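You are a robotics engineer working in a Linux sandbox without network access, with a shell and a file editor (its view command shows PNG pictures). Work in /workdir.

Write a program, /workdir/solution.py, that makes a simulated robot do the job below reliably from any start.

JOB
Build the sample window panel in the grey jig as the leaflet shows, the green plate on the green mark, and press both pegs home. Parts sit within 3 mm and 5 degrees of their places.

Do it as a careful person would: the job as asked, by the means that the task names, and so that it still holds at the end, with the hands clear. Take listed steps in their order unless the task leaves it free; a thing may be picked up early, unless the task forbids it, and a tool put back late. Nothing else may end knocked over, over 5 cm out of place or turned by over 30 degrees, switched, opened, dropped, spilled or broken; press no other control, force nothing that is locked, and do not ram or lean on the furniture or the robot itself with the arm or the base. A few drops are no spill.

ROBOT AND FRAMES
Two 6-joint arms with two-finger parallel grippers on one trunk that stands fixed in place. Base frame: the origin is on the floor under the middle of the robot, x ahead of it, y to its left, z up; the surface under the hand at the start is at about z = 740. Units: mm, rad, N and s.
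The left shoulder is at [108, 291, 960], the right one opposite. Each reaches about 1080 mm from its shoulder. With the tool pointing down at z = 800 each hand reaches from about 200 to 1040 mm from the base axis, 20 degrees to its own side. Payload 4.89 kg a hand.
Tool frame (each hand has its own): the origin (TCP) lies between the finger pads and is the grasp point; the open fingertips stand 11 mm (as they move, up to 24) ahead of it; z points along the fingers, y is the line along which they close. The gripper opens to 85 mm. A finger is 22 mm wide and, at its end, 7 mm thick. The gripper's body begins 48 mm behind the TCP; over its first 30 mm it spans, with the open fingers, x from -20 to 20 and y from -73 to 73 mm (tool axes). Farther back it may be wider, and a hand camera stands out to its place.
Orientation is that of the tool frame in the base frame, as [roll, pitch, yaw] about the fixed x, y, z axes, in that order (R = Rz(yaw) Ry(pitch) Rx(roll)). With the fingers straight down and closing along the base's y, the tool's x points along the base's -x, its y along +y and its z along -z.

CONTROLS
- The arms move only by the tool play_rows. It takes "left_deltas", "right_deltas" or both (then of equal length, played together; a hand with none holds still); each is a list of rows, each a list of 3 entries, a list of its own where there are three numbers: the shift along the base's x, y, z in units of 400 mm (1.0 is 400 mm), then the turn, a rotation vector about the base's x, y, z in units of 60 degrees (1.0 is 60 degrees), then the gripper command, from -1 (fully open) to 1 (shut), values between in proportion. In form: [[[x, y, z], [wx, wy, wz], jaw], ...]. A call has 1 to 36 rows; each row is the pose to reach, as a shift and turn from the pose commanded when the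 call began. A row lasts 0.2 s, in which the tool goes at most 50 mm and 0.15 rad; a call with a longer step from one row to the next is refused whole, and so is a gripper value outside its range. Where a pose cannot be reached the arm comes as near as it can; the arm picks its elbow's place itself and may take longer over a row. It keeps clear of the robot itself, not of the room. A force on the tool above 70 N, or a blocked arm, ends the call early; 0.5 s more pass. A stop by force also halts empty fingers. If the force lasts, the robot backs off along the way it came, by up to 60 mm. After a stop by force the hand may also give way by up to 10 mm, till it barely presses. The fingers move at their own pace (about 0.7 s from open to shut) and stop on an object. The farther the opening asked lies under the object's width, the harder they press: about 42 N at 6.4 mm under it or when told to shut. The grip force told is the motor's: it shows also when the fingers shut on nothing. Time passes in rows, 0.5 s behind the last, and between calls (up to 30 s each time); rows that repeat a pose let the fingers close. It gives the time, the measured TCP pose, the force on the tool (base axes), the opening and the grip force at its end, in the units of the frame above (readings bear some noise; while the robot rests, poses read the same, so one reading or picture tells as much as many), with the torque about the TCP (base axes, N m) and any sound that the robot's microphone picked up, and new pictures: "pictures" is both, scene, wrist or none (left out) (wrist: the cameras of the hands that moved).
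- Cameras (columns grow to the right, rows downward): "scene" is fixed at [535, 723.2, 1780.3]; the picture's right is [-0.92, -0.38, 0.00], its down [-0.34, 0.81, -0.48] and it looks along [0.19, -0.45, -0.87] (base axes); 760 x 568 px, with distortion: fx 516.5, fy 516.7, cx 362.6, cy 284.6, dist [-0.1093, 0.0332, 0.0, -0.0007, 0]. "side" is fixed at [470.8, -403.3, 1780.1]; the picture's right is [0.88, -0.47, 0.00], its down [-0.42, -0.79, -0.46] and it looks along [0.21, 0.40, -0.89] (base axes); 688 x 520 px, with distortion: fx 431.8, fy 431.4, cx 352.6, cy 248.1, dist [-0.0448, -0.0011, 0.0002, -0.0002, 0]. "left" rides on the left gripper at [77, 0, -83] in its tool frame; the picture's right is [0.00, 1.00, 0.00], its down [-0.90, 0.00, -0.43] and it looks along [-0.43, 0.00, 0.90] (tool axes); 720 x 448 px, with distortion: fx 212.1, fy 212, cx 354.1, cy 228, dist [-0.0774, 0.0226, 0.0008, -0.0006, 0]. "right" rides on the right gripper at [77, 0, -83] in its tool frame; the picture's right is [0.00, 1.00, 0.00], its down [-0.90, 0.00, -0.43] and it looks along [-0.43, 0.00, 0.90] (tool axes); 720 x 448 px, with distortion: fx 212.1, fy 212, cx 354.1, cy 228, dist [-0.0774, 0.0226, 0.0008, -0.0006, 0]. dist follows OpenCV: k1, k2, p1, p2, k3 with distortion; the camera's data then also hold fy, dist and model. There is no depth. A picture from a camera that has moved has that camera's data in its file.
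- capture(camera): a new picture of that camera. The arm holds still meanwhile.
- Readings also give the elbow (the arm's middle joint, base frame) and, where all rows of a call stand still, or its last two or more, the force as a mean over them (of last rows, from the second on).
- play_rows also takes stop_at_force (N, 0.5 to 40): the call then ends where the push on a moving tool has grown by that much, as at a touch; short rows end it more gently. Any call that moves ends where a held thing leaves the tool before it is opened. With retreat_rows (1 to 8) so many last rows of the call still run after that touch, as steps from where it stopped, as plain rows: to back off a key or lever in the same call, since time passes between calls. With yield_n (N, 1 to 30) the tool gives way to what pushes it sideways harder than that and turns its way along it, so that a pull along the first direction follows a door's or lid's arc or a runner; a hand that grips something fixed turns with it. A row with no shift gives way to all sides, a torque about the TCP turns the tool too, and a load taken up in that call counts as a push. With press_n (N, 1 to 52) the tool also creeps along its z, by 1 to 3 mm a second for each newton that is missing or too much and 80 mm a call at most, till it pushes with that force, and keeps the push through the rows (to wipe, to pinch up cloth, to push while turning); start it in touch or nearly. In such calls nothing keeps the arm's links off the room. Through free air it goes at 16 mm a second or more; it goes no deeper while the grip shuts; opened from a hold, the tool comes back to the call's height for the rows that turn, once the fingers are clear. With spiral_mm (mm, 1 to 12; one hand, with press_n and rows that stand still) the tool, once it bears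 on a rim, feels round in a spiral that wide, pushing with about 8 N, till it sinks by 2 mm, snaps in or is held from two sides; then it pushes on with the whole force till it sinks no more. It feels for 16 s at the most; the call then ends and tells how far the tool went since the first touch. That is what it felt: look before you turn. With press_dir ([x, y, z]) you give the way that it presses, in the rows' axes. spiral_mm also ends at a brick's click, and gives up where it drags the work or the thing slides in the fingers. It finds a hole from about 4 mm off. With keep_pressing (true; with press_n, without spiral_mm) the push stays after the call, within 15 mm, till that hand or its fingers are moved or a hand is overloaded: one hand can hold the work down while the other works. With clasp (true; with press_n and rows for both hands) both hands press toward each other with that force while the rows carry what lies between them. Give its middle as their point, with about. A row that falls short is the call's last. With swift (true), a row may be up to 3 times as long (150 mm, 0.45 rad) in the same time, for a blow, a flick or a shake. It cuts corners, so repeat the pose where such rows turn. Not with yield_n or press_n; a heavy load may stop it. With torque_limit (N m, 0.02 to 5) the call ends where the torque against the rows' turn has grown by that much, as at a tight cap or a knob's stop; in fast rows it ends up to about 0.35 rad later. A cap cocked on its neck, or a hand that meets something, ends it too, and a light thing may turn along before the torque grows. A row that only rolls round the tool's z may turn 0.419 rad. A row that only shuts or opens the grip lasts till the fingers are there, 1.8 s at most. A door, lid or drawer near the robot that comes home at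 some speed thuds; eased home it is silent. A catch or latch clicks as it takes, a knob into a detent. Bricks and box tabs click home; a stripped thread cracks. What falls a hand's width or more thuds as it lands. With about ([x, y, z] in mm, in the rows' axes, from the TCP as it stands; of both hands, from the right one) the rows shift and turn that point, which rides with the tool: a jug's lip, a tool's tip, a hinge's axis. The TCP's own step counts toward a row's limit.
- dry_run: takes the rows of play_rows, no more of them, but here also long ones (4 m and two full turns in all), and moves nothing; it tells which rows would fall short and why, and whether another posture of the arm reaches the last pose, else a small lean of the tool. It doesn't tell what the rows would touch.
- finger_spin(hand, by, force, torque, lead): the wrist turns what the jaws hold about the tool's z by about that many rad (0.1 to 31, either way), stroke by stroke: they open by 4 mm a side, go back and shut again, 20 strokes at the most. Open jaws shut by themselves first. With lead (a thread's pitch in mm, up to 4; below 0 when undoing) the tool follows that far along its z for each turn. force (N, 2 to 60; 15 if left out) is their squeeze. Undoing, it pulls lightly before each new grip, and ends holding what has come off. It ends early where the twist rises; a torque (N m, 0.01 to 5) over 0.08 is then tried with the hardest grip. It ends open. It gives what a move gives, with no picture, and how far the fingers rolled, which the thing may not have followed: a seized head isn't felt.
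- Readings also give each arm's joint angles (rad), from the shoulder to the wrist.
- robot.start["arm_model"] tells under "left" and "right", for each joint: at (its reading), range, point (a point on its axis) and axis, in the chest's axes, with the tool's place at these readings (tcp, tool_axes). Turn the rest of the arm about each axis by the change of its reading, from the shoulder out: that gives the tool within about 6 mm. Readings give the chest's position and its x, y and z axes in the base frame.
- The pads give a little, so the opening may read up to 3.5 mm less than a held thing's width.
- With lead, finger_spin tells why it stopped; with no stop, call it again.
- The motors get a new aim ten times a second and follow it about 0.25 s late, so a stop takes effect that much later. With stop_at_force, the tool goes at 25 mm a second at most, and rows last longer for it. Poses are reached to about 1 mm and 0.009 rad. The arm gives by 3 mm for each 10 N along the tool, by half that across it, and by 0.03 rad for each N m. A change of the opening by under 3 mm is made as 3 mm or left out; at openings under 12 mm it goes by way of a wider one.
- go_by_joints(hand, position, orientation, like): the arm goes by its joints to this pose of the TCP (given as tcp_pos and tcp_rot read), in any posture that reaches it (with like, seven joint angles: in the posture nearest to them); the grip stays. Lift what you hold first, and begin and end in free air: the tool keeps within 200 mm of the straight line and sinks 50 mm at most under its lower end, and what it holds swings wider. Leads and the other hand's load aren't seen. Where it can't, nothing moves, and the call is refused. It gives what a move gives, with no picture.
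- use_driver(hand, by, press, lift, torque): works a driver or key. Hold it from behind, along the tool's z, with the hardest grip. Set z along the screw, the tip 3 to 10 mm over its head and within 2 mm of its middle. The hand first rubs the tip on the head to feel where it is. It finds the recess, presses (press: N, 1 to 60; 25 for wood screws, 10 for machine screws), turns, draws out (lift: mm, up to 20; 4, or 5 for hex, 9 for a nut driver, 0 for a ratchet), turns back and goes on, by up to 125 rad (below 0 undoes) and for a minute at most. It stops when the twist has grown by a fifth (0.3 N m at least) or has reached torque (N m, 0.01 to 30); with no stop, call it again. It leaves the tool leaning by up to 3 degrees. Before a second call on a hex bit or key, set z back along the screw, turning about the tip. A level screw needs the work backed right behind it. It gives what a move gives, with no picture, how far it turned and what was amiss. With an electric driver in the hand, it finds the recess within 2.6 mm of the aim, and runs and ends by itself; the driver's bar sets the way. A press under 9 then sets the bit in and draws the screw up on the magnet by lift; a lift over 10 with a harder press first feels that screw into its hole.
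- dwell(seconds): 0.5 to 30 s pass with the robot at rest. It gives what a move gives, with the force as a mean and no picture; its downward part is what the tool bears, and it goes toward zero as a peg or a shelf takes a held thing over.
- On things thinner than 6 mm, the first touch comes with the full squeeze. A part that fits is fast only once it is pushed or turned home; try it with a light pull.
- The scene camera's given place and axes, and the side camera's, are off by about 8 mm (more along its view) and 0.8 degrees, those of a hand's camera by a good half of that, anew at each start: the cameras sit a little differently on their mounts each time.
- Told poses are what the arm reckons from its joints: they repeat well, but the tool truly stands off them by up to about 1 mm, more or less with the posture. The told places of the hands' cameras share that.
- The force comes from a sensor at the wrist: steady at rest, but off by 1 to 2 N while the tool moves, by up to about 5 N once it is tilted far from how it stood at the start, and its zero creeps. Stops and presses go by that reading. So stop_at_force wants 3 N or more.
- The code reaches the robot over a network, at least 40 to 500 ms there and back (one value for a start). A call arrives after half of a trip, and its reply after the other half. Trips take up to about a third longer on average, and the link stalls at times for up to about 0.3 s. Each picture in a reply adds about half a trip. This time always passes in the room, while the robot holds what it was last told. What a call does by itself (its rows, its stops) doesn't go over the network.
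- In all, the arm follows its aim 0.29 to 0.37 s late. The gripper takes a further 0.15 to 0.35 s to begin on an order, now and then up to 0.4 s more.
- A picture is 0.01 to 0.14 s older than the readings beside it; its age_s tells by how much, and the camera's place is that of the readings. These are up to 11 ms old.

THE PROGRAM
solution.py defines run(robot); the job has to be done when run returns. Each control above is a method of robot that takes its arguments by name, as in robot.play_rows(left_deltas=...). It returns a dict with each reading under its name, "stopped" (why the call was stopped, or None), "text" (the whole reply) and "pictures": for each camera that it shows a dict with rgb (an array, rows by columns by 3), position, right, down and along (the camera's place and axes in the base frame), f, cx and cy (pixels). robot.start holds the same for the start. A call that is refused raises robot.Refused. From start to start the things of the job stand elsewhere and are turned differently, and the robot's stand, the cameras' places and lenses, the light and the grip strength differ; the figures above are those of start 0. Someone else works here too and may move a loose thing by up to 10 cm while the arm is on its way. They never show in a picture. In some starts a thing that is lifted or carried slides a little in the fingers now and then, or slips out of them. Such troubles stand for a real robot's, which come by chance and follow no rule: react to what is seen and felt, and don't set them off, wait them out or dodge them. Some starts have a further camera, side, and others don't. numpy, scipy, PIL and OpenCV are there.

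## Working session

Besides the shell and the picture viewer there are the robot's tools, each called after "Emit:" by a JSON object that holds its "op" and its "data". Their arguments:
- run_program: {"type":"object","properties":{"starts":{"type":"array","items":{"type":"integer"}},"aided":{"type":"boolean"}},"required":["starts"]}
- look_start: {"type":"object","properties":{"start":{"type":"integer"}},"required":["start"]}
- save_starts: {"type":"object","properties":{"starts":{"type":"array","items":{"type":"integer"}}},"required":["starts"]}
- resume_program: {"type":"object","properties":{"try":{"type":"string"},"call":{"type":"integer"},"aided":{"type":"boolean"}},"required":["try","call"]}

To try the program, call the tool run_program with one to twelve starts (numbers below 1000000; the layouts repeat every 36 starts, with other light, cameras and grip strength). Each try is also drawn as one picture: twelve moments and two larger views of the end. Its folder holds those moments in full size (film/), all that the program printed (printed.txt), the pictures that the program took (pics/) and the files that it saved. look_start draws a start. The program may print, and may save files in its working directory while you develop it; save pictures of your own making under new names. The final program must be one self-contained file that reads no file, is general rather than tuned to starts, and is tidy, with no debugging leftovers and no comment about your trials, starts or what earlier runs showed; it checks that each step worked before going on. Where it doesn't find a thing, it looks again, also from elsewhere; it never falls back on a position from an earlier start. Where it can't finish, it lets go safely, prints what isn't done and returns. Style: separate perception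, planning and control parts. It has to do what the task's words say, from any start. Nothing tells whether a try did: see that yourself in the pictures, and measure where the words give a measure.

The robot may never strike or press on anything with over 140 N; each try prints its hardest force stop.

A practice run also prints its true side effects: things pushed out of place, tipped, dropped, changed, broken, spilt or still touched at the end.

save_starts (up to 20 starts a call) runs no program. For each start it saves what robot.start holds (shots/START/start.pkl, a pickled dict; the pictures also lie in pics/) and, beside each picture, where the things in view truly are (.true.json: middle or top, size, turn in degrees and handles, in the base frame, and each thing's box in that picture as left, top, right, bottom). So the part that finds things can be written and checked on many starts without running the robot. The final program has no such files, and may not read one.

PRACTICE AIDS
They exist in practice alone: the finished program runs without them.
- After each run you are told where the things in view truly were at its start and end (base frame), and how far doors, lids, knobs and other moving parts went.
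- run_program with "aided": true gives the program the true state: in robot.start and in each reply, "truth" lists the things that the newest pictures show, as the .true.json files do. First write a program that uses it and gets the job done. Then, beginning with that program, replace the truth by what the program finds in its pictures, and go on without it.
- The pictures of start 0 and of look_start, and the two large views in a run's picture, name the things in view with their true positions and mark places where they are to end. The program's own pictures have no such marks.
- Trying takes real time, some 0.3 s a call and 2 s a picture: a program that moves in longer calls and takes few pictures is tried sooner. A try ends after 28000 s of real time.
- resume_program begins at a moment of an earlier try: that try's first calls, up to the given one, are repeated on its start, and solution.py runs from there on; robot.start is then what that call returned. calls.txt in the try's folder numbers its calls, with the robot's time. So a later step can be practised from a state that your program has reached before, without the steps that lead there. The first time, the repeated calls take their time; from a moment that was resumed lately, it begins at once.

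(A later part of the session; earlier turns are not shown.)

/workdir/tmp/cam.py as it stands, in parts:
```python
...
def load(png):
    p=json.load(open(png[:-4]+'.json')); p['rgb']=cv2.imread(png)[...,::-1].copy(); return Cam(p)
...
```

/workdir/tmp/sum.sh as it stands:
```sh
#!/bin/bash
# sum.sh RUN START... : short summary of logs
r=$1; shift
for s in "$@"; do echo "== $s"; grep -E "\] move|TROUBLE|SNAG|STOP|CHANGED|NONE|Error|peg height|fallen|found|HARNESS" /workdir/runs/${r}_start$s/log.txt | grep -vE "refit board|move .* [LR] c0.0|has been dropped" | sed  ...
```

Emit:
{"op": "run_program", "data": {"starts": [20,22,23,24,25,29,30,31,32,34,35,9]}}

```text
start 20: the program ran to its end; ended at 1275 s after 650 calls; force stops 0; side effects: none; picture: runs/023_start20/film.png
truly, at the start (base frame, mm): sole plate middle [645.0, 502.0, 771.0], turned -180.0 degrees; head plate middle [629.0, 649.0, 771.0], turned 123.0 degrees; wall stud middle [712.0, 362.0, 771.0], turned 3.0 degrees; window trimmer middle [890.0, 244.0, 771.0], turned -93.0 degrees; insulation block middle [616.0, -451.0, 770.0], turned 56.0 degrees; wall stud middle [649.0, 435.0, 771.0], turned 2.0 degrees; window trimmer middle [875.0, -21.0, 771.0], turned -83.0 degrees; insulation block middle [776.0, -438.0, 770.0], turned 156.0 degrees; sheathing board middle [725.0, -220.0, 776.0], turned 0.0 degrees; oak peg middle [988.0, 455.0, 749.0], turned -38.0 degrees; oak peg middle [788.0, 573.0, 749.0], turned -49.0 degrees
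truly, at the end (base frame, mm): sole plate middle [680.0, 271.0, 789.0], turned -180.0 degrees; head plate middle [680.0, -52.0, 789.0], turned 0.0 degrees; wall stud middle [761.0, 109.0, 789.0], turned 90.0 degrees; window trimmer middle [679.0, 184.0, 789.0], turned -180.0 degrees; insulation block middle [679.0, -8.0, 788.0], turned 90.0 degrees; wall stud middle [599.0, 109.0, 789.0], turned -90.0 degrees; window trimmer middle [680.0, 35.0, 789.0], turned 0.0 degrees; insulation block middle [680.0, 226.0, 788.0], turned 90.0 degrees; sheathing board middle [725.0, -220.0, 776.0], turned 0.0 degrees; oak peg middle [988.0, 455.0, 749.0], turned -38.0 degrees; oak peg middle [786.0, 572.0, 749.0], turned -100.0 degrees
Stopped: the stud is not home
Not in place: 1 x stud, 1 x board, 2 x peg

start 22: the program ran to its end; ended at 1633 s after 686 calls; force stops 0; side effects: none; picture: runs/023_start22/film.png
truly, at the start (base frame, mm): sole plate middle [723.0, 537.0, 771.0], turned 178.0 degrees; head plate middle [746.0, 674.0, 771.0], turned 146.0 degrees; wall stud middle [770.0, 410.0, 771.0], turned 1.0 degrees; window trimmer middle [915.0, 260.0, 771.0], turned -88.0 degrees; insulation block middle [537.0, -396.0, 770.0], turned 168.0 degrees; wall stud middle [750.0, 472.0, 771.0], turned 178.0 degrees; window trimmer middle [949.0, 69.0, 771.0], turned -84.0 degrees; insulation block middle [887.0, -370.0, 770.0], turned -9.0 degrees; sheathing board middle [775.0, -170.0, 776.0], turned 0.0 degrees; oak peg middle [918.0, 648.0, 749.0], turned 21.0 degrees; oak peg middle [1088.0, 535.0, 749.0], turned -141.0 degrees
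truly, at the end (base frame, mm): sole plate middle [730.0, 321.0, 789.0], turned 180.0 degrees; head plate middle [730.0, -2.0, 789.0], turned 0.0 degrees; wall stud middle [649.0, 160.0, 789.0], turned -90.0 degrees; window trimmer middle [730.0, 85.0, 789.0], turned -180.0 degrees; insulation block middle [730.0, 42.0, 788.0], turned -90.0 degrees; wall stud middle [811.0, 160.0, 789.0], turned 90.0 degrees; window trimmer middle [730.0, 235.0, 789.0], turned 0.0 degrees; insulation block middle [730.0, 278.0, 788.0], turned -90.0 degrees; sheathing board middle [728.0, 155.0, 825.0], turned -91.0 degrees; oak peg middle [730.0, 321.0, 840.0], turned 169.0 degrees; oak peg middle [727.0, 230.0, 839.0], turned -71.0 degrees
Stopped: the peg is not where it was
Not in place: 2 x peg

start 23: the program ran to its end; ended at 1469 s after 662 calls; force stops 0; side effects: none; picture: runs/023_start23/film.png
truly, at the start (base frame, mm): sole plate middle [652.0, 544.0, 771.0], turned -174.0 degrees; head plate middle [675.0, 620.0, 771.0], turned -179.0 degrees; wall stud middle [688.0, 436.0, 771.0], turned 2.0 degrees; window trimmer middle [893.0, 238.0, 771.0], turned 89.0 degrees; insulation block middle [907.0, -352.0, 770.0], turned 71.0 degrees; wall stud middle [970.0, 618.0, 771.0], turned -80.0 degrees; window trimmer middle [884.0, 17.0, 771.0], turned -98.0 degrees; insulation block middle [697.0, -353.0, 770.0], turned -96.0 degrees; sheathing board middle [725.0, -170.0, 776.0], turned 0.0 degrees; oak peg middle [566.0, 723.0, 749.0], turned 93.0 degrees; oak peg middle [893.0, 441.0, 749.0], turned -7.0 degrees
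truly, at the end (base frame, mm): sole plate middle [681.0, 321.0, 789.0], turned 180.0 degrees; head plate middle [680.0, -2.0, 789.0], turned 0.0 degrees; wall stud middle [599.0, 159.0, 789.0], turned -90.0 degrees; window trimmer middle [680.0, 85.0, 789.0], turned 0.0 degrees; insulation block middle [681.0, 277.0, 788.0], turned -90.0 degrees; wall stud middle [762.0, 160.0, 789.0], turned 90.0 degrees; window trimmer middle [680.0, 234.0, 789.0], turned -179.0 degrees; insulation block middle [679.0, 41.0, 788.0], turned -90.0 degrees; sheathing board middle [681.0, 161.0, 825.0], turned -90.0 degrees; oak peg middle [566.0, 723.0, 749.0], turned 93.0 degrees; oak peg middle [893.0, 441.0, 749.0], turned -7.0 degrees
Stopped: the peg is not where it was
Not in place: 2 x peg

start 24: the program ran to its end; ended at 1602 s after 802 calls; force stops 0; side effects: none; picture: runs/023_start24/film.png
truly, at the start (base frame, mm): sole plate middle [581.0, 501.0, 771.0], turned 177.0 degrees; head plate middle [655.0, 579.0, 771.0], turned -180.0 degrees; wall stud middle [706.0, 351.0, 771.0], turned 0.0 degrees; window trimmer middle [910.0, 419.0, 771.0], turned -4.0 degrees; insulation block middle [636.0, -453.0, 770.0], turned 100.0 degrees; wall stud middle [636.0, 430.0, 771.0], turned 2.0 degrees; window trimmer middle [879.0, -32.0, 771.0], turned -73.0 degrees; insulation block middle [935.0, -438.0, 770.0], turned 149.0 degrees; sheathing board middle [725.0, -220.0, 776.0], turned 0.0 degrees; oak peg middle [784.0, 507.0, 749.0], turned 57.0 degrees; oak peg middle [710.0, 648.0, 749.0], turned -85.0 degrees
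truly, at the end (base frame, mm): sole plate middle [681.0, 270.0, 789.0], turned -180.0 degrees; head plate middle [681.0, -52.0, 789.0], turned 0.0 degrees; wall stud middle [761.0, 109.0, 789.0], turned 90.0 degrees; window trimmer middle [680.0, 184.0, 789.0], turned -180.0 degrees; insulation block middle [681.0, -8.0, 788.0], turned 90.0 degrees; wall stud middle [599.0, 109.0, 789.0], turned -90.0 degrees; window trimmer middle [681.0, 34.0, 789.0], turned 0.0 degrees; insulation block middle [680.0, 227.0, 788.0], turned 90.0 degrees; sheathing board middle [681.0, 109.0, 825.0], turned 90.0 degrees; oak peg middle [681.0, 270.0, 838.0], turned 154.0 degrees; oak peg middle [445.0, 109.0, 749.0], turned 40.0 degrees
Stopped: the peg did not find its hole
Not in place: 2 x peg

start 25: the program ran to its end; ended at 1844 s after 896 calls; force stops 0; side effects: none; picture: runs/023_start25/film.png
truly, at the start (base frame, mm): sole plate middle [580.0, 493.0, 771.0], turned -173.0 degrees; head plate middle [754.0, 626.0, 771.0], turned 17.0 degrees; wall stud middle [640.0, 353.0, 771.0], turned -175.0 degrees; window trimmer middle [924.0, 154.0, 771.0], turned -118.0 degrees; insulation block middle [686.0, -460.0, 770.0], turned -27.0 degrees; wall stud middle [757.0, 423.0, 771.0], turned 0.0 degrees; window trimmer middle [906.0, -10.0, 771.0], turned -89.0 degrees; insulation block middle [852.0, -438.0, 770.0], turned 39.0 degrees; sheathing board middle [775.0, -220.0, 776.0], turned 0.0 degrees; oak peg middle [767.0, 512.0, 749.0], turned -6.0 degrees; oak peg middle [1028.0, 478.0, 749.0], turned 103.0 degrees
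truly, at the end (base frame, mm): sole plate middle [730.0, 271.0, 789.0], turned 180.0 degrees; head plate middle [729.0, -52.0, 789.0], turned 0.0 degrees; wall stud middle [811.0, 109.0, 789.0], turned 90.0 degrees; window trimmer middle [730.0, 184.0, 789.0], turned 180.0 degrees; insulation block middle [729.0, 228.0, 788.0], turned -90.0 degrees; wall stud middle [648.0, 110.0, 789.0], turned 90.0 degrees; window trimmer middle [729.0, 35.0, 789.0], turned 180.0 degrees; insulation block middle [728.0, -9.0, 788.0], turned 90.0 degrees; sheathing board middle [775.0, -220.0, 776.0], turned 0.0 degrees; oak peg middle [767.0, 512.0, 749.0], turned -6.0 degrees; oak peg middle [1028.0, 478.0, 749.0], turned 103.0 degrees
Stopped: no hand can take the insulation block
Not in place: 1 x insulation block, 1 x board, 2 x peg

start 29: the program ran to its end; ended at 1053 s after 427 calls; force stops 0; side effects: none; picture: runs/023_start29/film.png
truly, at the start (base frame, mm): sole plate middle [712.0, 534.0, 771.0], turned -169.0 degrees; head plate middle [746.0, 683.0, 771.0], turned 13.0 degrees; wall stud middle [732.0, 355.0, 771.0], turned -1.0 degrees; window trimmer middle [932.0, 250.0, 771.0], turned -96.0 degrees; insulation block middle [765.0, -448.0, 770.0], turned -133.0 degrees; wall stud middle [637.0, 429.0, 771.0], turned 4.0 degrees; window trimmer middle [939.0, -3.0, 771.0], turned -98.0 degrees; insulation block middle [928.0, -388.0, 770.0], turned 87.0 degrees; sheathing board middle [775.0, -220.0, 776.0], turned 0.0 degrees; oak peg middle [952.0, 368.0, 749.0], turned 27.0 degrees; oak peg middle [967.0, 618.0, 749.0], turned 20.0 degrees
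truly, at the end (base frame, mm): sole plate middle [730.0, 270.0, 789.0], turned -180.0 degrees; head plate middle [731.0, -52.0, 789.0], turned 0.0 degrees; wall stud middle [812.0, 110.0, 789.0], turned 90.0 degrees; window trimmer middle [731.0, 185.0, 789.0], turned -180.0 degrees; insulation block middle [765.0, -448.0, 770.0], turned -133.0 degrees; wall stud middle [649.0, 110.0, 789.0], turned -90.0 degrees; window trimmer middle [979.0, 0.0, 759.0], turned -86.0 degrees; insulation block middle [928.0, -388.0, 770.0], turned 87.0 degrees; sheathing board middle [775.0, -220.0, 776.0], turned 0.0 degrees; oak peg middle [952.0, 368.0, 749.0], turned 27.0 degrees; oak peg middle [967.0, 618.0, 749.0], turned 20.0 degrees
Stopped: no hand can take the trimmer
Not in place: 1 x trimmer, 2 x insulation block, 1 x board, 2 x peg

start 30: the program ran to its end; ended at 1365 s after 625 calls; force stops 0; side effects: none; picture: runs/023_start30/film.png
truly, at the start (base frame, mm): sole plate middle [714.0, 397.0, 771.0], turned -180.0 degrees; head plate middle [710.0, 453.0, 771.0], turned 179.0 degrees; wall stud middle [686.0, 250.0, 771.0], turned 0.0 degrees; window trimmer middle [991.0, 300.0, 771.0], turned 33.0 degrees; insulation block middle [462.0, -501.0, 770.0], turned 31.0 degrees; wall stud middle [622.0, 333.0, 771.0], turned -2.0 degrees; window trimmer middle [867.0, 114.0, 771.0], turned -107.0 degrees; insulation block middle [984.0, -410.0, 770.0], turned -96.0 degrees; sheathing board middle [725.0, -320.0, 776.0], turned 0.0 degrees; oak peg middle [682.0, 554.0, 749.0], turned 111.0 degrees; oak peg middle [953.0, 419.0, 749.0], turned 151.0 degrees
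truly, at the end (base frame, mm): sole plate middle [680.0, 171.0, 789.0], turned 180.0 degrees; head plate middle [681.0, -152.0, 789.0], turned 0.0 degrees; wall stud middle [761.0, 9.0, 789.0], turned 90.0 degrees; window trimmer middle [680.0, -66.0, 789.0], turned 0.0 degrees; insulation block middle [680.0, -108.0, 788.0], turned 90.0 degrees; wall stud middle [599.0, 9.0, 789.0], turned -90.0 degrees; window trimmer middle [680.0, 83.0, 789.0], turned 180.0 degrees; insulation block middle [680.0, 127.0, 788.0], turned -91.0 degrees; sheathing board middle [681.0, 9.0, 825.0], turned 90.0 degrees; oak peg middle [680.0, 171.0, 823.0], turned 72.0 degrees; oak peg middle [681.0, -152.0, 823.0], turned 80.0 degrees
The panel is built.

start 31: the program ran to its end; ended at 1471 s after 693 calls; force stops 0; side effects: none; picture: runs/023_start31/film.png
truly, at the start (base frame, mm): sole plate middle [636.0, 418.0, 771.0], turned -179.0 degrees; head plate middle [651.0, 486.0, 771.0], turned -5.0 degrees; wall stud middle [651.0, 306.0, 771.0], turned -2.0 degrees; window trimmer middle [876.0, 163.0, 771.0], turned 100.0 degrees; insulation block middle [910.0, -470.0, 770.0], turned -145.0 degrees; wall stud middle [986.0, 343.0, 771.0], turned -174.0 degrees; window trimmer middle [885.0, -72.0, 771.0], turned 109.0 degrees; insulation block middle [673.0, -512.0, 770.0], turned 57.0 degrees; sheathing board middle [725.0, -270.0, 776.0], turned 0.0 degrees; oak peg middle [836.0, 590.0, 749.0], turned 1.0 degrees; oak peg middle [954.0, 483.0, 749.0], turned -58.0 degrees
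truly, at the end (base frame, mm): sole plate middle [680.0, 221.0, 789.0], turned 180.0 degrees; head plate middle [679.0, -102.0, 789.0], turned 0.0 degrees; wall stud middle [598.0, 59.0, 789.0], turned -90.0 degrees; window trimmer middle [680.0, 133.0, 789.0], turned 0.0 degrees; insulation block middle [680.0, 177.0, 788.0], turned -90.0 degrees; wall stud middle [761.0, 59.0, 789.0], turned 90.0 degrees; window trimmer middle [679.0, -16.0, 789.0], turned -180.0 degrees; insulation block middle [679.0, -58.0, 788.0], turned 90.0 degrees; sheathing board middle [725.0, -270.0, 776.0], turned 0.0 degrees; oak peg middle [836.0, 590.0, 749.0], turned 1.0 degrees; oak peg middle [954.0, 483.0, 749.0], turned -58.0 degrees
Stopped: the stud is not home
Not in place: 1 x stud, 1 x board, 2 x peg

start 32: the program ran to its end; ended at 1178 s after 512 calls; force stops 0; side effects: none; picture: runs/023_start32/film.png
truly, at the start (base frame, mm): sole plate middle [698.0, 558.0, 771.0], turned 177.0 degrees; head plate middle [584.0, 669.0, 771.0], turned 167.0 degrees; wall stud middle [732.0, 417.0, 771.0], turned 2.0 degrees; window trimmer middle [904.0, 275.0, 771.0], turned -88.0 degrees; insulation block middle [626.0, -368.0, 770.0], turned -46.0 degrees; wall stud middle [712.0, 493.0, 771.0], turned 1.0 degrees; window trimmer middle [886.0, 58.0, 771.0], turned -95.0 degrees; insulation block middle [781.0, -336.0, 770.0], turned 62.0 degrees; sheathing board middle [725.0, -170.0, 776.0], turned 0.0 degrees; oak peg middle [995.0, 438.0, 749.0], turned 114.0 degrees; oak peg middle [952.0, 546.0, 749.0], turned 24.0 degrees
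truly, at the end (base frame, mm): sole plate middle [680.0, 321.0, 789.0], turned 180.0 degrees; head plate middle [680.0, -2.0, 789.0], turned 0.0 degrees; wall stud middle [761.0, 161.0, 789.0], turned 90.0 degrees; window trimmer middle [680.0, 235.0, 789.0], turned 1.0 degrees; insulation block middle [660.0, 285.0, 847.0], turned -76.0 degrees; wall stud middle [598.0, 159.0, 789.0], turned -90.0 degrees; window trimmer middle [680.0, 85.0, 789.0], turned -179.0 degrees; insulation block middle [679.0, 41.0, 788.0], turned 90.0 degrees; sheathing board middle [725.0, -170.0, 776.0], turned 0.0 degrees; oak peg middle [995.0, 438.0, 749.0], turned 114.0 degrees; oak peg middle [952.0, 546.0, 749.0], turned 24.0 degrees
Stopped: no hand can take the insulation block
Not in place: 1 x insulation block, 1 x board, 2 x peg

start 34: the program ran to its end; ended at 1988 s after 803 calls; force stops 0; side effects: none; picture: runs/023_start34/film.png
truly, at the start (base frame, mm): sole plate middle [751.0, 449.0, 771.0], turned -179.0 degrees; head plate middle [759.0, 546.0, 771.0], turned -175.0 degrees; wall stud middle [736.0, 306.0, 771.0], turned -3.0 degrees; window trimmer middle [921.0, 137.0, 771.0], turned 79.0 degrees; insulation block middle [541.0, -502.0, 770.0], turned -95.0 degrees; wall stud middle [730.0, 379.0, 771.0], turned 4.0 degrees; window trimmer middle [918.0, -81.0, 771.0], turned -114.0 degrees; insulation block middle [897.0, -463.0, 770.0], turned 105.0 degrees; sheathing board middle [775.0, -270.0, 776.0], turned 0.0 degrees; oak peg middle [1028.0, 365.0, 749.0], turned -105.0 degrees; oak peg middle [1064.0, 540.0, 749.0], turned 115.0 degrees
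truly, at the end (base frame, mm): sole plate middle [730.0, 220.0, 789.0], turned 180.0 degrees; head plate middle [729.0, -102.0, 789.0], turned 0.0 degrees; wall stud middle [811.0, 59.0, 789.0], turned 90.0 degrees; window trimmer middle [730.0, 134.0, 789.0], turned 0.0 degrees; insulation block middle [730.0, -59.0, 788.0], turned 90.0 degrees; wall stud middle [649.0, 59.0, 789.0], turned -90.0 degrees; window trimmer middle [730.0, -16.0, 789.0], turned 180.0 degrees; insulation block middle [729.0, 177.0, 788.0], turned 89.0 degrees; sheathing board middle [733.0, 58.0, 825.0], turned 91.0 degrees; oak peg middle [496.0, 59.0, 749.0], turned 139.0 degrees; oak peg middle [731.0, 220.0, 838.0], turned 141.0 degrees
Stopped: the peg is not where it was
Not in place: 2 x peg

start 35: the program ran to its end; ended at 1845 s after 755 calls; force stops 0; side effects: none; picture: runs/023_start35/film.png
truly, at the start (base frame, mm): sole plate middle [684.0, 441.0, 771.0], turned 178.0 degrees; head plate middle [701.0, 527.0, 771.0], turned 6.0 degrees; wall stud middle [663.0, 303.0, 771.0], turned -176.0 degrees; window trimmer middle [934.0, 197.0, 771.0], turned -95.0 degrees; insulation block middle [601.0, -480.0, 770.0], turned -12.0 degrees; wall stud middle [733.0, 370.0, 771.0], turned 2.0 degrees; window trimmer middle [946.0, -8.0, 771.0], turned 94.0 degrees; insulation block middle [913.0, -469.0, 770.0], turned -51.0 degrees; sheathing board middle [775.0, -270.0, 776.0], turned 0.0 degrees; oak peg middle [963.0, 558.0, 749.0], turned -19.0 degrees; oak peg middle [701.0, 647.0, 749.0], turned 87.0 degrees
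truly, at the end (base frame, mm): sole plate middle [730.0, 221.0, 789.0], turned -180.0 degrees; head plate middle [730.0, -102.0, 789.0], turned 0.0 degrees; wall stud middle [811.0, 59.0, 789.0], turned 90.0 degrees; window trimmer middle [730.0, 134.0, 789.0], turned -180.0 degrees; insulation block middle [730.0, -59.0, 788.0], turned 90.0 degrees; wall stud middle [649.0, 59.0, 789.0], turned -90.0 degrees; window trimmer middle [730.0, -15.0, 789.0], turned -180.0 degrees; insulation block middle [730.0, 178.0, 788.0], turned -91.0 degrees; sheathing board middle [732.0, 58.0, 825.0], turned 89.0 degrees; oak peg middle [494.0, 56.0, 749.0], turned 165.0 degrees; oak peg middle [725.0, 267.0, 759.0], turned 28.0 degrees
Stopped: the peg is not where it was
Not in place: 2 x peg

start 9: the program ran to its end; ended at 1269 s after 565 calls; force stops 0; side effects: none; picture: runs/023_start9/film.png
truly, at the start (base frame, mm): sole plate middle [1027.0, 392.0, 771.0], turned 119.0 degrees; head plate middle [607.0, 332.0, 771.0], turned -179.0 degrees; wall stud middle [666.0, 194.0, 771.0], turned -175.0 degrees; window trimmer middle [890.0, 72.0, 771.0], turned -78.0 degrees; insulation block middle [816.0, -629.0, 770.0], turned -100.0 degrees; wall stud middle [663.0, 274.0, 771.0], turned 0.0 degrees; window trimmer middle [865.0, -159.0, 771.0], turned -88.0 degrees; insulation block middle [658.0, -551.0, 770.0], turned -113.0 degrees; sheathing board middle [725.0, -370.0, 776.0], turned 0.0 degrees; oak peg middle [893.0, 269.0, 749.0], turned 17.0 degrees; oak peg middle [821.0, 360.0, 749.0], turned 110.0 degrees
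truly, at the end (base frame, mm): sole plate middle [680.0, 120.0, 789.0], turned 180.0 degrees; head plate middle [679.0, -202.0, 789.0], turned 0.0 degrees; wall stud middle [761.0, -41.0, 789.0], turned 90.0 degrees; window trimmer middle [680.0, 34.0, 789.0], turned 180.0 degrees; insulation block middle [679.0, 77.0, 788.0], turned 90.0 degrees; wall stud middle [598.0, -41.0, 789.0], turned -90.0 degrees; window trimmer middle [679.0, -116.0, 789.0], turned 0.0 degrees; insulation block middle [679.0, -159.0, 788.0], turned -89.0 degrees; sheathing board middle [680.0, -41.0, 825.0], turned 90.0 degrees; oak peg middle [680.0, 120.0, 839.0], turned -49.0 degrees; oak peg middle [821.0, 360.0, 749.0], turned 110.0 degrees
Stopped: no hand can take the peg
Not in place: 2 x peg
```

```bash
cd /workdir; cp -r src tmp/src_run023; for s in 20 31 25; do tmp/sum.sh 023 $s | uniq -c -f1 | head -22; done
```

```text
      1 == 20
      1 [90] watch 1.8 1.8 [ -1.7 -0.2 0.8 -12.3] [ -1.7 -0.2 0. -24.1] CHANGED
      1 [143] watch 1.7 1.7 [ 1.8 -0.1 -0. -8. ] [ 1.8 -0. -0.3 -9.6] CHANGED
      1 [198] watch 1.9 1.9 [-1.5 0.1 0.5 -0.6] [-1.5 0. 0.8 12. ] CHANGED
      1 [212] move trimmer R c1.3 (s-18 p0 r0 d28) [874.2 -21.9 770.9 0.0 0.0 96.6]
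      1 [220] watch 1.9 1.9 [ 1.9 -2.1 0.2 3.2] [ 1.9 -2. -1.1 7.9] CHANGED
      1 [290] move insulation block R c1.3 (s-18 p0 r0 d11) [776.0 -439.0 769.9 0.0 0.0 65.7]
      1 [298] watch 1.8 1.8 [ 1.9 1. -0.1 -5.1] [ 1.9 1. 0.4 -9.3] CHANGED
      1 [339] TROUBLE the stud is not home
      1 [352] TROUBLE no hand can take the stud
      4 [376] TROUBLE the stud is not home
      1 [465] TROUBLE no hand can take the stud
      6 [488] TROUBLE the stud is not home
      1 [625] TROUBLE no hand can take the stud
      1 [649] TROUBLE the stud is not home
      1 == 31
      1 [71] STOP stopped in row 5 (left hand): the held thing left the tool; the commanded pose is now the measured one
      1 [71] TROUBLE the head plate has slipped out of the fingers
      1 [84] found head plate [651.7 486.0 771.6 0.0 0.0 -4.5]
      1 [99] watch 1.9 1.9 [ 0.6 -0.1 5.8 1. ] [ 0.6 -0.1 5.7 1.2] CHANGED
      1 [156] move stud L c2.3 (s0 p-8 r0 d28) [986.0 342.6 771.6 0.0 0.0 -173.6]
      1 [215] watch 1.8 1.8 [ 0.8 0.3 4.9 -23.7] [ 1.1 0.4 4.7 34.1] CHANGED
     14 [364] TROUBLE the stud is not home
      1 == 25
      1 [73] watch 2.0 2.0 [ 0.3 0.7 4.8 -7.4] [ 0.2 0.7 4.4 -12.4] CHANGED
      1 [101] watch 1.6 1.6 [ 0.6 -0.8 2. -40.5] [ 0.5 -0.8 -3.4 -199.3] CHANGED
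      2 [111] SNAG the stud met no wall
      1 [125] watch 1.8 1.8 [-0.3 0.6 0.9 12. ] [-0.3 0.5 -0.5 12.9] CHANGED
      1 [135] SNAG the stud met no wall
      1 [136] TROUBLE the stud does not go in as it is held
      1 [174] SNAG the stud met no wall
      1 [176] watch 1.7 1.7 [-0.4 0.6 -0.8 17.7] [-0.4 0.6 -0.7 40.3] CHANGED
      1 [189] SNAG the stud met no wall
      1 [191] watch 1.7 1.7 [-0.5 0.4 -0.5 23.8] [-0.5 0.5 2.4 51. ] CHANGED
      1 [201] SNAG the stud met no wall
      1 [202] TROUBLE the stud does not go in as it is held
      1 [231] SNAG the stud met no wall
      1 [233] watch 1.7 1.7 [ 0.4 -0.3 1.4 -23.3] [ 0.4 -0.2 -1.4 -40.4] CHANGED
      1 [243] SNAG the stud met no wall
      1 [245] watch 1.6 1.6 [-0.4 0.8 -0.5 21.8] [-0.4 0.7 2.1 75. ] CHANGED
      1 [255] SNAG the stud met no wall
      1 [256] TROUBLE the stud does not go in as it is held
      2 [285] SNAG the stud met no wall
      1 [299] watch 1.6 1.6 [-0.5 -0.6 -0.7 23.5] [-0.5 -0.3 1.1 57.5] CHANGED
      1 [309] SNAG the stud met no wall
```

```bash
cd /workdir; grep -n "seated at" runs/023_start20/log.txt | sed -n 7,22p | cut -c1-190; echo;  grep -n "seated at" runs/023_start31/log.txt | sed -n 7,18p | cut -c1-190
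```

```text
186:[334]    seated at True [-82.78, 0.09, 27.72, 0.02, 0.31, -90.0] [-1.7  0.1 -3.1 -1.2  0.1 -4.5]
188:[335]    seated at True [-82.92, 0.09, 26.71, 0.03, 0.36, -89.97] [-1.9  0.1 -4.  -1.3  0.1 -5.6]
190:[339]    seated at True [-82.95, 0.09, 27.5, 0.03, 0.11, -89.87] [-2.1  0.2 -3.8 -1.1  0.2 -4.2]
196:[366]    seated at True [-81.13, -1.87, 30.75, -0.0, 0.41, -89.98] [-0.1 -1.9  0.1  0.5 -1.9 -1.6]
198:[371]    seated at True [-82.79, -1.85, 27.62, 0.05, 0.37, -90.0] [-1.7 -1.9 -3.1 -1.2 -1.8 -4.7]
200:[372]    seated at True [-82.92, -1.76, 26.78, 0.05, 0.81, -90.13] [-1.6 -2.  -3.  -1.6 -2.  -6.5]
202:[376]    seated at True [-83.21, -1.77, 25.99, 0.03, 0.07, -89.88] [-2.4 -1.6 -5.4 -1.3 -1.6 -5.7]
206:[390]    seated at True [-81.84, -0.42, 29.52, 0.03, 0.56, -90.15] [-0.4 -0.5 -0.8 -0.6 -0.5 -3.2]
208:[394]    seated at True [-82.06, -0.43, 30.61, 0.17, 0.34, -90.18] [-0.7 -0.4 -0.2 -0.9 -0.4 -1.6]
210:[399]    seated at True [-82.99, -0.44, 27.56, 0.19, -0.14, -89.79] [-2.4 -0.2 -4.3 -1.  -0.1 -3.6]
212:[400]    seated at True [-82.49, -0.44, 28.41, 0.18, 0.27, -89.98] [-1.5 -0.4 -2.5 -0.9 -0.4 -3.7]
214:[404]    seated at True [-83.29, -0.43, 25.88, 0.17, 0.38, -90.03] [-2.2 -0.4 -4.8 -1.8 -0.4 -6.4]
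218:[418]    seated at True [-82.31, -0.4, 29.99, 0.05, 0.38, -90.22] [-0.7 -0.4 -0.7 -1.2 -0.4 -2.3]
220:[423]    seated at True [-83.13, -0.4, 27.15, 0.05, 0.08, -89.89] [-2.3 -0.2 -4.2 -1.3 -0.2 -4.5]
222:[424]    seated at True [-82.54, -0.39, 27.56, 0.04, 0.02, -89.85] [-1.8 -0.2 -3.9 -0.6 -0.2 -4. ]
224:[428]    seated at True [-82.96, -0.39, 27.55, 0.07, 0.19, -89.93] [-2.  -0.3 -3.5 -1.2 -0.3 -4.4]

138:[267]    seated at True [1.22, 75.75, 30.68, -0.0, 0.03, 0.42] [ 0.   1.  -0.8  0.   1.2 -0.8]
192:[359]    seated at True [-82.87, -2.29, 27.7, 0.06, 0.23, -90.16] [-1.9 -2.6 -3.3 -2.6 -2.6 -4.3]
194:[360]    seated at True [-83.12, -2.11, 27.01, 0.07, 0.51, -90.28] [-1.9 -2.6 -3.4 -3.1 -2.6 -5.6]
196:[364]    seated at True [-83.21, -2.52, 27.03, 0.08, 0.27, -90.16] [-2.2 -2.9 -3.9 -3.  -2.9 -5. ]
200:[378]    seated at True [-82.14, -1.15, 30.72, -0.0, 0.24, -90.04] [-1.4 -1.5 -0.3 -1.6 -1.5 -1.3]
202:[383]    seated at True [-83.02, -0.67, 27.49, 0.03, 0.27, -90.17] [-2.  -1.  -3.4 -2.8 -1.  -4.6]
204:[384]    seated at True [-82.95, -0.31, 27.55, 0.03, 0.47, -90.3] [-1.6 -0.8 -2.9 -3.  -0.8 -5. ]
206:[388]    seated at True [-83.18, -0.23, 27.12, 0.03, 0.37, -90.22] [-2.1 -0.7 -3.6 -3.  -0.6 -5.2]
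210:[402]    seated at True [-82.47, -0.42, 29.15, 0.02, 0.33, -90.19] [-1.4 -0.8 -1.6 -2.2 -0.8 -3.1]
212:[406]    seated at True [-82.5, -0.42, 30.09, 0.23, 0.09, -90.09] [-1.8 -0.7 -1.2 -2.2 -0.7 -1.6]
214:[411]    seated at True [-82.98, -0.28, 27.36, 0.25, 0.2, -90.16] [-2.1 -0.6 -3.7 -2.8 -0.6 -4.6]
216:[412]    seated at True [-82.93, -0.28, 27.07, 0.26, 0.3, -90.2] [-2.  -0.7 -3.8 -2.8 -0.7 -5.1]
```

```bash
cd /workdir; sed -n 178,190p runs/023_start20/log.txt | cut -c1-170; cat tmp/ov.py; ls runs/023_start20/pics | grep -E "^3[23].*png"
```

```text
[317]       lowered 27.0 False off(part axes) [ 0.4 -0.7 26.5] mrad [ 5.6  1.1 -2. ] F [ 0.5 -0.9  0.5]
[318]       watch 1.85 1.85 [-0.5  0.5  0.9 -5.5] [-0.5  0.1  0.5  4.5] 
[320]       lowered 16.0 False off(part axes) [-0.1 -0.5 15.5] mrad [-0.4  3.1 -0.1] F [ 0.5 -0.7 -0. ]
[321]       watch 1.87 1.87 [-0.2  0.1  0.6 -4.5] [-0.2 -0.4  0.3 -5.2] 
[321]    down off(part axes) [-0.1 -0.8 15.5] mrad [-0.4  3.1 -0.7] [ 0.5 -0.7  0. ]
[328]       pressed off [ 0.2 -0.3 -0. ] [-4.5  1.3 15.5]
[329]    block height -0.0
[334]     refit_seated stud True [0.94] [-0.  -2.3 -3.3] [ 0.3 13.6  0.7]
[334]    seated at True [-82.78, 0.09, 27.72, 0.02, 0.31, -90.0] [-1.7  0.1 -3.1 -1.2  0.1 -4.5]
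[335]     refit_seated stud True [0.93] [-0.  -0.1 -1. ] [0.1 0.8 0.6]
[335]    seated at True [-82.92, 0.09, 26.71, 0.03, 0.36, -89.97] [-1.9  0.1 -4.  -1.3  0.1 -5.6]
[339]     refit_seated stud True [0.95] [-0.  -0.   0.8] [ 0.  -4.4  1.6]
[339]    seated at True [-82.95, 0.09, 27.5, 0.03, 0.11, -89.87] [-2.1  0.2 -3.8 -1.1  0.2 -4.2]
"""ov.py RUN START CALL... : overlay of the model as it was AFTER the look at these calls (or before with -b)"""
exec(open('/workdir/tmp/dev.py').read())
KINDS={v.name:v for v in list(globals().values()) if isinstance(v,Kind)}
def run_looks(run,start):
    d=f'/workdir/runs/{run}_start{start}'; L=pickle.load(open(d+'/looks.pkl','rb'))
    P=[(f,json.load(open(f[:-4]+'.json'))) for f in sorted(glob.glob(d+'/pics/*.png')) if 'left' in f or 'right' in f]
    for l in L:
        l['file']=min(P,key=lambda p:norm(np.array(p[1]['position'])-l['told'][:3,3])+100*norm(np.array(p[1]['along'])-l['told'][:3,2]))[0]
    return L
def view_of(l):
    M=Mount(); M.T,M.arm_error,M.balance=l['mount']; return loadview(l['file'],M,l['opening'],any(h and n!='board' for n,T,s,h in l['parts']))
def scene_of(l):
    sc=Scene(Body(JIG,l['jig']))
    for n,T,seated,held in l['parts']:
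        p=Part(KINDS[n],T); p.seat=T if seated else None; p.held=held; sc.parts.append(p)
    return sc
if __name__=='__main__':
    a=[x for x in sys.argv[1:] if x[0]!='-']; L=run_looks(a[0],a[1]); ims=[]
    for c in map(int,a[2:]):
        l=min(L,key=lambda l:abs(l['call']-c)); v=view_of(l); sc=scene_of(l)
        im=overlay(v,[] if '-r' in sys.argv else sc.parts,sc.bodies,s=2 if len(a)==3 else 1,mask=False); cv2.putText(im,str(l['call']),(5,20),0,.7,(255,255,0),2); ims.append(im)
    montage(ims,1 if len(ims)==1 else 2,'/workdir/tmp/a.png')
320_right.png
323_right.png
333_right.png
335_right.png
338_right.png
```

```bash
cd /workdir/tmp; python3 ov.py 023 20 332 334 335 339; python3 -c "
import pickle
print([l['call'] for l in pickle.load(open('../runs/023_start20/looks.pkl','rb')) if 320<l['call']<345])"
```

```text
[321, 332, 334, 335, 337, 339, 342, 344]
```

View /workdir/tmp/a.png

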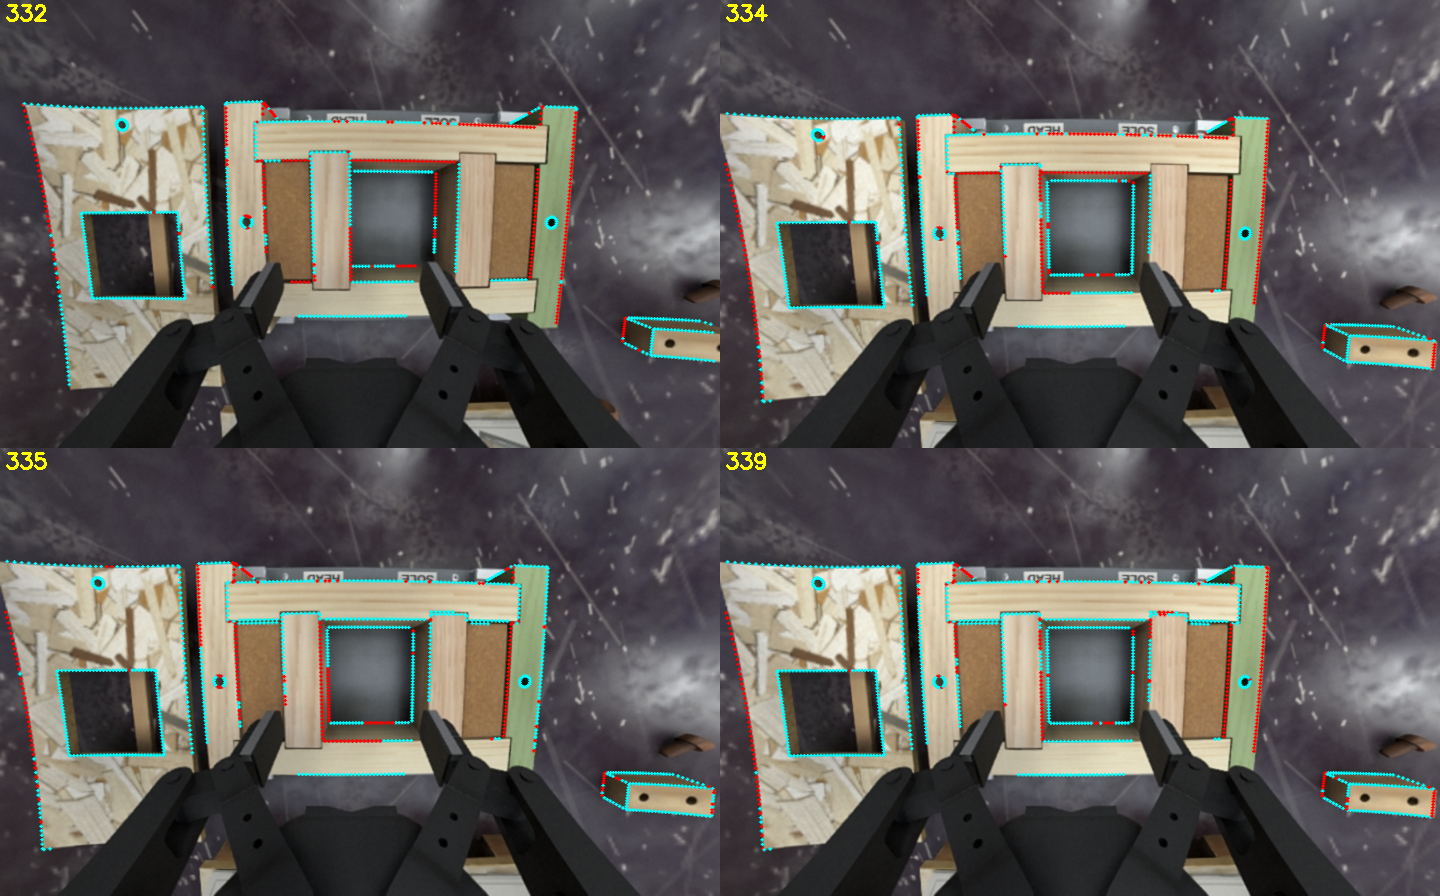

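```bash
cd /workdir; sed -n '/^\[9[0-9]\]/,/^\[13[0-9]\]/p' runs/023_start25/log.txt | cut -c1-150 | head -50; tmp/sum.sh 023 25 | tail -32 | grep -v watch
```

```text
[90]     refit_seated head plate True [0.94] [ 0.7 -0.4 -0.5] [  0.1 -10.1  -0.7]
[90]    seated at True [0.72, -161.36, 31.02, 0.0, -0.58, -0.04] [ 0.4 -0.3 -1.4  0.4 -0.4  0.5]
[92]     refit stud True [0.99, 0.79] [-0.3  0.8  0. ] [0.  0.  2.8]
[92] move stud L c0.0 (s0 p0 r0 d28) [756.08, 424.34, 771.36, 0.0, 0.0, 0.26]
[94]     refit stud True [0.77, 0.7] [2.5 3.3 0. ] [ 0.   0.  -3.6]
[97]    gripped 38.1 28.8 [ 0.4  0.1 -0.1]
[101]       watch 1.64 1.64 [  0.6  -0.8   2.  -40.5] [   0.5   -0.8   -3.4 -199.3] CHANGED
[105]       slide 1.2 off(part axes) [-0.8 -4.5 67. ] mrad [243.  -31.5  -0.5] F [0.  0.  1.2]
[106]       slide 2.4 off(part axes) [-1.6 -5.  66.4] mrad [242.9 -29.6  -1.7] F [0.3 0.4 1.5]
[107]       slide 3.6 off(part axes) [-3.  -4.8 66.5] mrad [243.  -31.5  -0.5] F [ 0.9 -0.3  1. ]
[108]       slide 4.8 off(part axes) [-4.5 -4.6 66.5] mrad [242.9 -29.5  -0.8] F [ 1.4 -0.   1.2]
[109]       slide 6.0 off(part axes) [-5.3 -5.3 66.7] mrad [243.  -31.5  -0.5] F [0.8 0.2 1.1]
[110]       slide 7.2 off(part axes) [-6.6 -4.8 66.2] mrad [242.9 -29.5  -0.8] F [0.8 0.1 1.8]
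[111]       slide 8.4 off(part axes) [-8.  -4.4 66.7] mrad [243.  -31.5  -0.5] F [ 0.3 -0.1  0.9]
[111] SNAG the stud met no wall
[113]       watch 1.73 1.73 [-0.3  0.2  0.7 13. ] [-0.3  0.2 -1.1 -0.6] 
[117]       slide 1.2 off(part axes) [ 0.9 -4.7 65.7] mrad [246.5  40.3  -2.5] F [-0.2  0.4  0.3]
[118]       slide 2.4 off(part axes) [ 2.4 -4.6 65.8] mrad [246.5  40.3  -2.5] F [-0.1  0.5 -0.1]
[119]       slide 3.6 off(part axes) [ 3.8 -4.6 65.8] mrad [246.5  40.3  -2.5] F [-0.2  0.4 -0.7]
[120]       slide 4.8 off(part axes) [ 5.1 -4.6 65.1] mrad [246.5  40.3  -2.5] F [-0.1  0.3 -0.7]
[121]       slide 6.0 off(part axes) [ 5.1 -4.6 65.1] mrad [246.5  40.3  -2.5] F [-0.2  0.4 -0.5]
[122]       slide 7.2 off(part axes) [ 6.5 -4.7 65. ] mrad [246.5  40.3  -2.5] F [ 0.   0.2 -0.6]
[123]       slide 8.4 off(part axes) [ 7.9 -4.7 65.2] mrad [246.5  40.3  -2.5] F [-0.1  0.3 -0.9]
[123] SNAG the stud met no wall
[125]       watch 1.81 1.81 [-0.3  0.6  0.9 12. ] [-0.3  0.5 -0.5 12.9] CHANGED
[129]       slide 1.2 off(part axes) [-1.2 -5.  66.7] mrad [246.2 -26.    2.7] F [0.2 0.3 2.2]
[130]       slide 2.4 off(part axes) [-2.6 -4.6 66.9] mrad [246.2 -26.    2.7] F [-0.3  0.1  2.5]
[471] SNAG the stud met no wall
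[472] TROUBLE the stud does not go in as it is held
[504] SNAG the stud met no wall
[516] SNAG the stud met no wall
[528] SNAG the stud met no wall
[529] TROUBLE the stud does not go in as it is held
[547] STOP stopped in row 7 (left hand): the held thing left the tool; the commanded pose is now the measured one
[547] TROUBLE the stud has slipped out of the fingers
[560] fallen stud 0.9 [494.5 69.7 758.7 -88.4 0.0 92.0]
[560] found stud [494.5 69.7 758.7 -88.4 0.0 92.0]
[563] move stud R* c5.7 (s0 p-34 r90 d32) [494.1 73.6 761.4 -88.8 0.4 91.9]
[569] STOP stopped in row 5 (right hand): the held thing left the tool; the commanded pose is now the measured one
[569] TROUBLE the stud has slipped out of the fingers
[583] fallen stud 0.8 [515.6 70.5 758.8 -88.6 -0.1 -97.7]
[583] found stud [515.6 70.5 758.8 -88.5 -0.1 -97.7]
[586] move stud R* c5.7 (s0 p-34 r90 d32) [515.0 67.3 762.1 -89.0 -0.1 -97.7]
[599] move stud L* c5.7 (s0 p-34 r0 d28) [497.0 107.3 889.2 -22.1 -89.3 -128.4]
[729] move trimmer L c4.0 (s0 p-24 r0 d28) [906.2 -10.0 771.3 0.0 0.0 91.1]
[736] HARNESS DROP 2 10 [813.9 14.3 903.7 -0.0 -7.3 45.5]
[748] found trimmer [924.7 -35.3 771.3 0.0 0.0 63.5]
[755] move trimmer R c2.6 (s-18 p8 r0 d28) [925.0 -34.8 771.3 0.0 0.0 63.5]
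[834] move insulation block R* c0.0 (s0 p0 r0 d28) [685.5 -459.0 770.3 0.0 0.0 63.2]
[857] STOP stopped in row 2 (left hand): the held thing left the tool; the commanded pose is now the measured one
[857] TROUBLE the insulation block has slipped out of the fingers
[870] found insulation block [731.3 230.4 788.3 0.0 0.0 0.1]
[870] TROUBLE no hand can take the insulation block
[882] TROUBLE no hand can take the insulation block
[895] TROUBLE no hand can take the insulation block
```

```bash
cd /workdir/tmp; python3 ov.py 023 25 92 94 98 101 113 125
```

```text
(no output)
```

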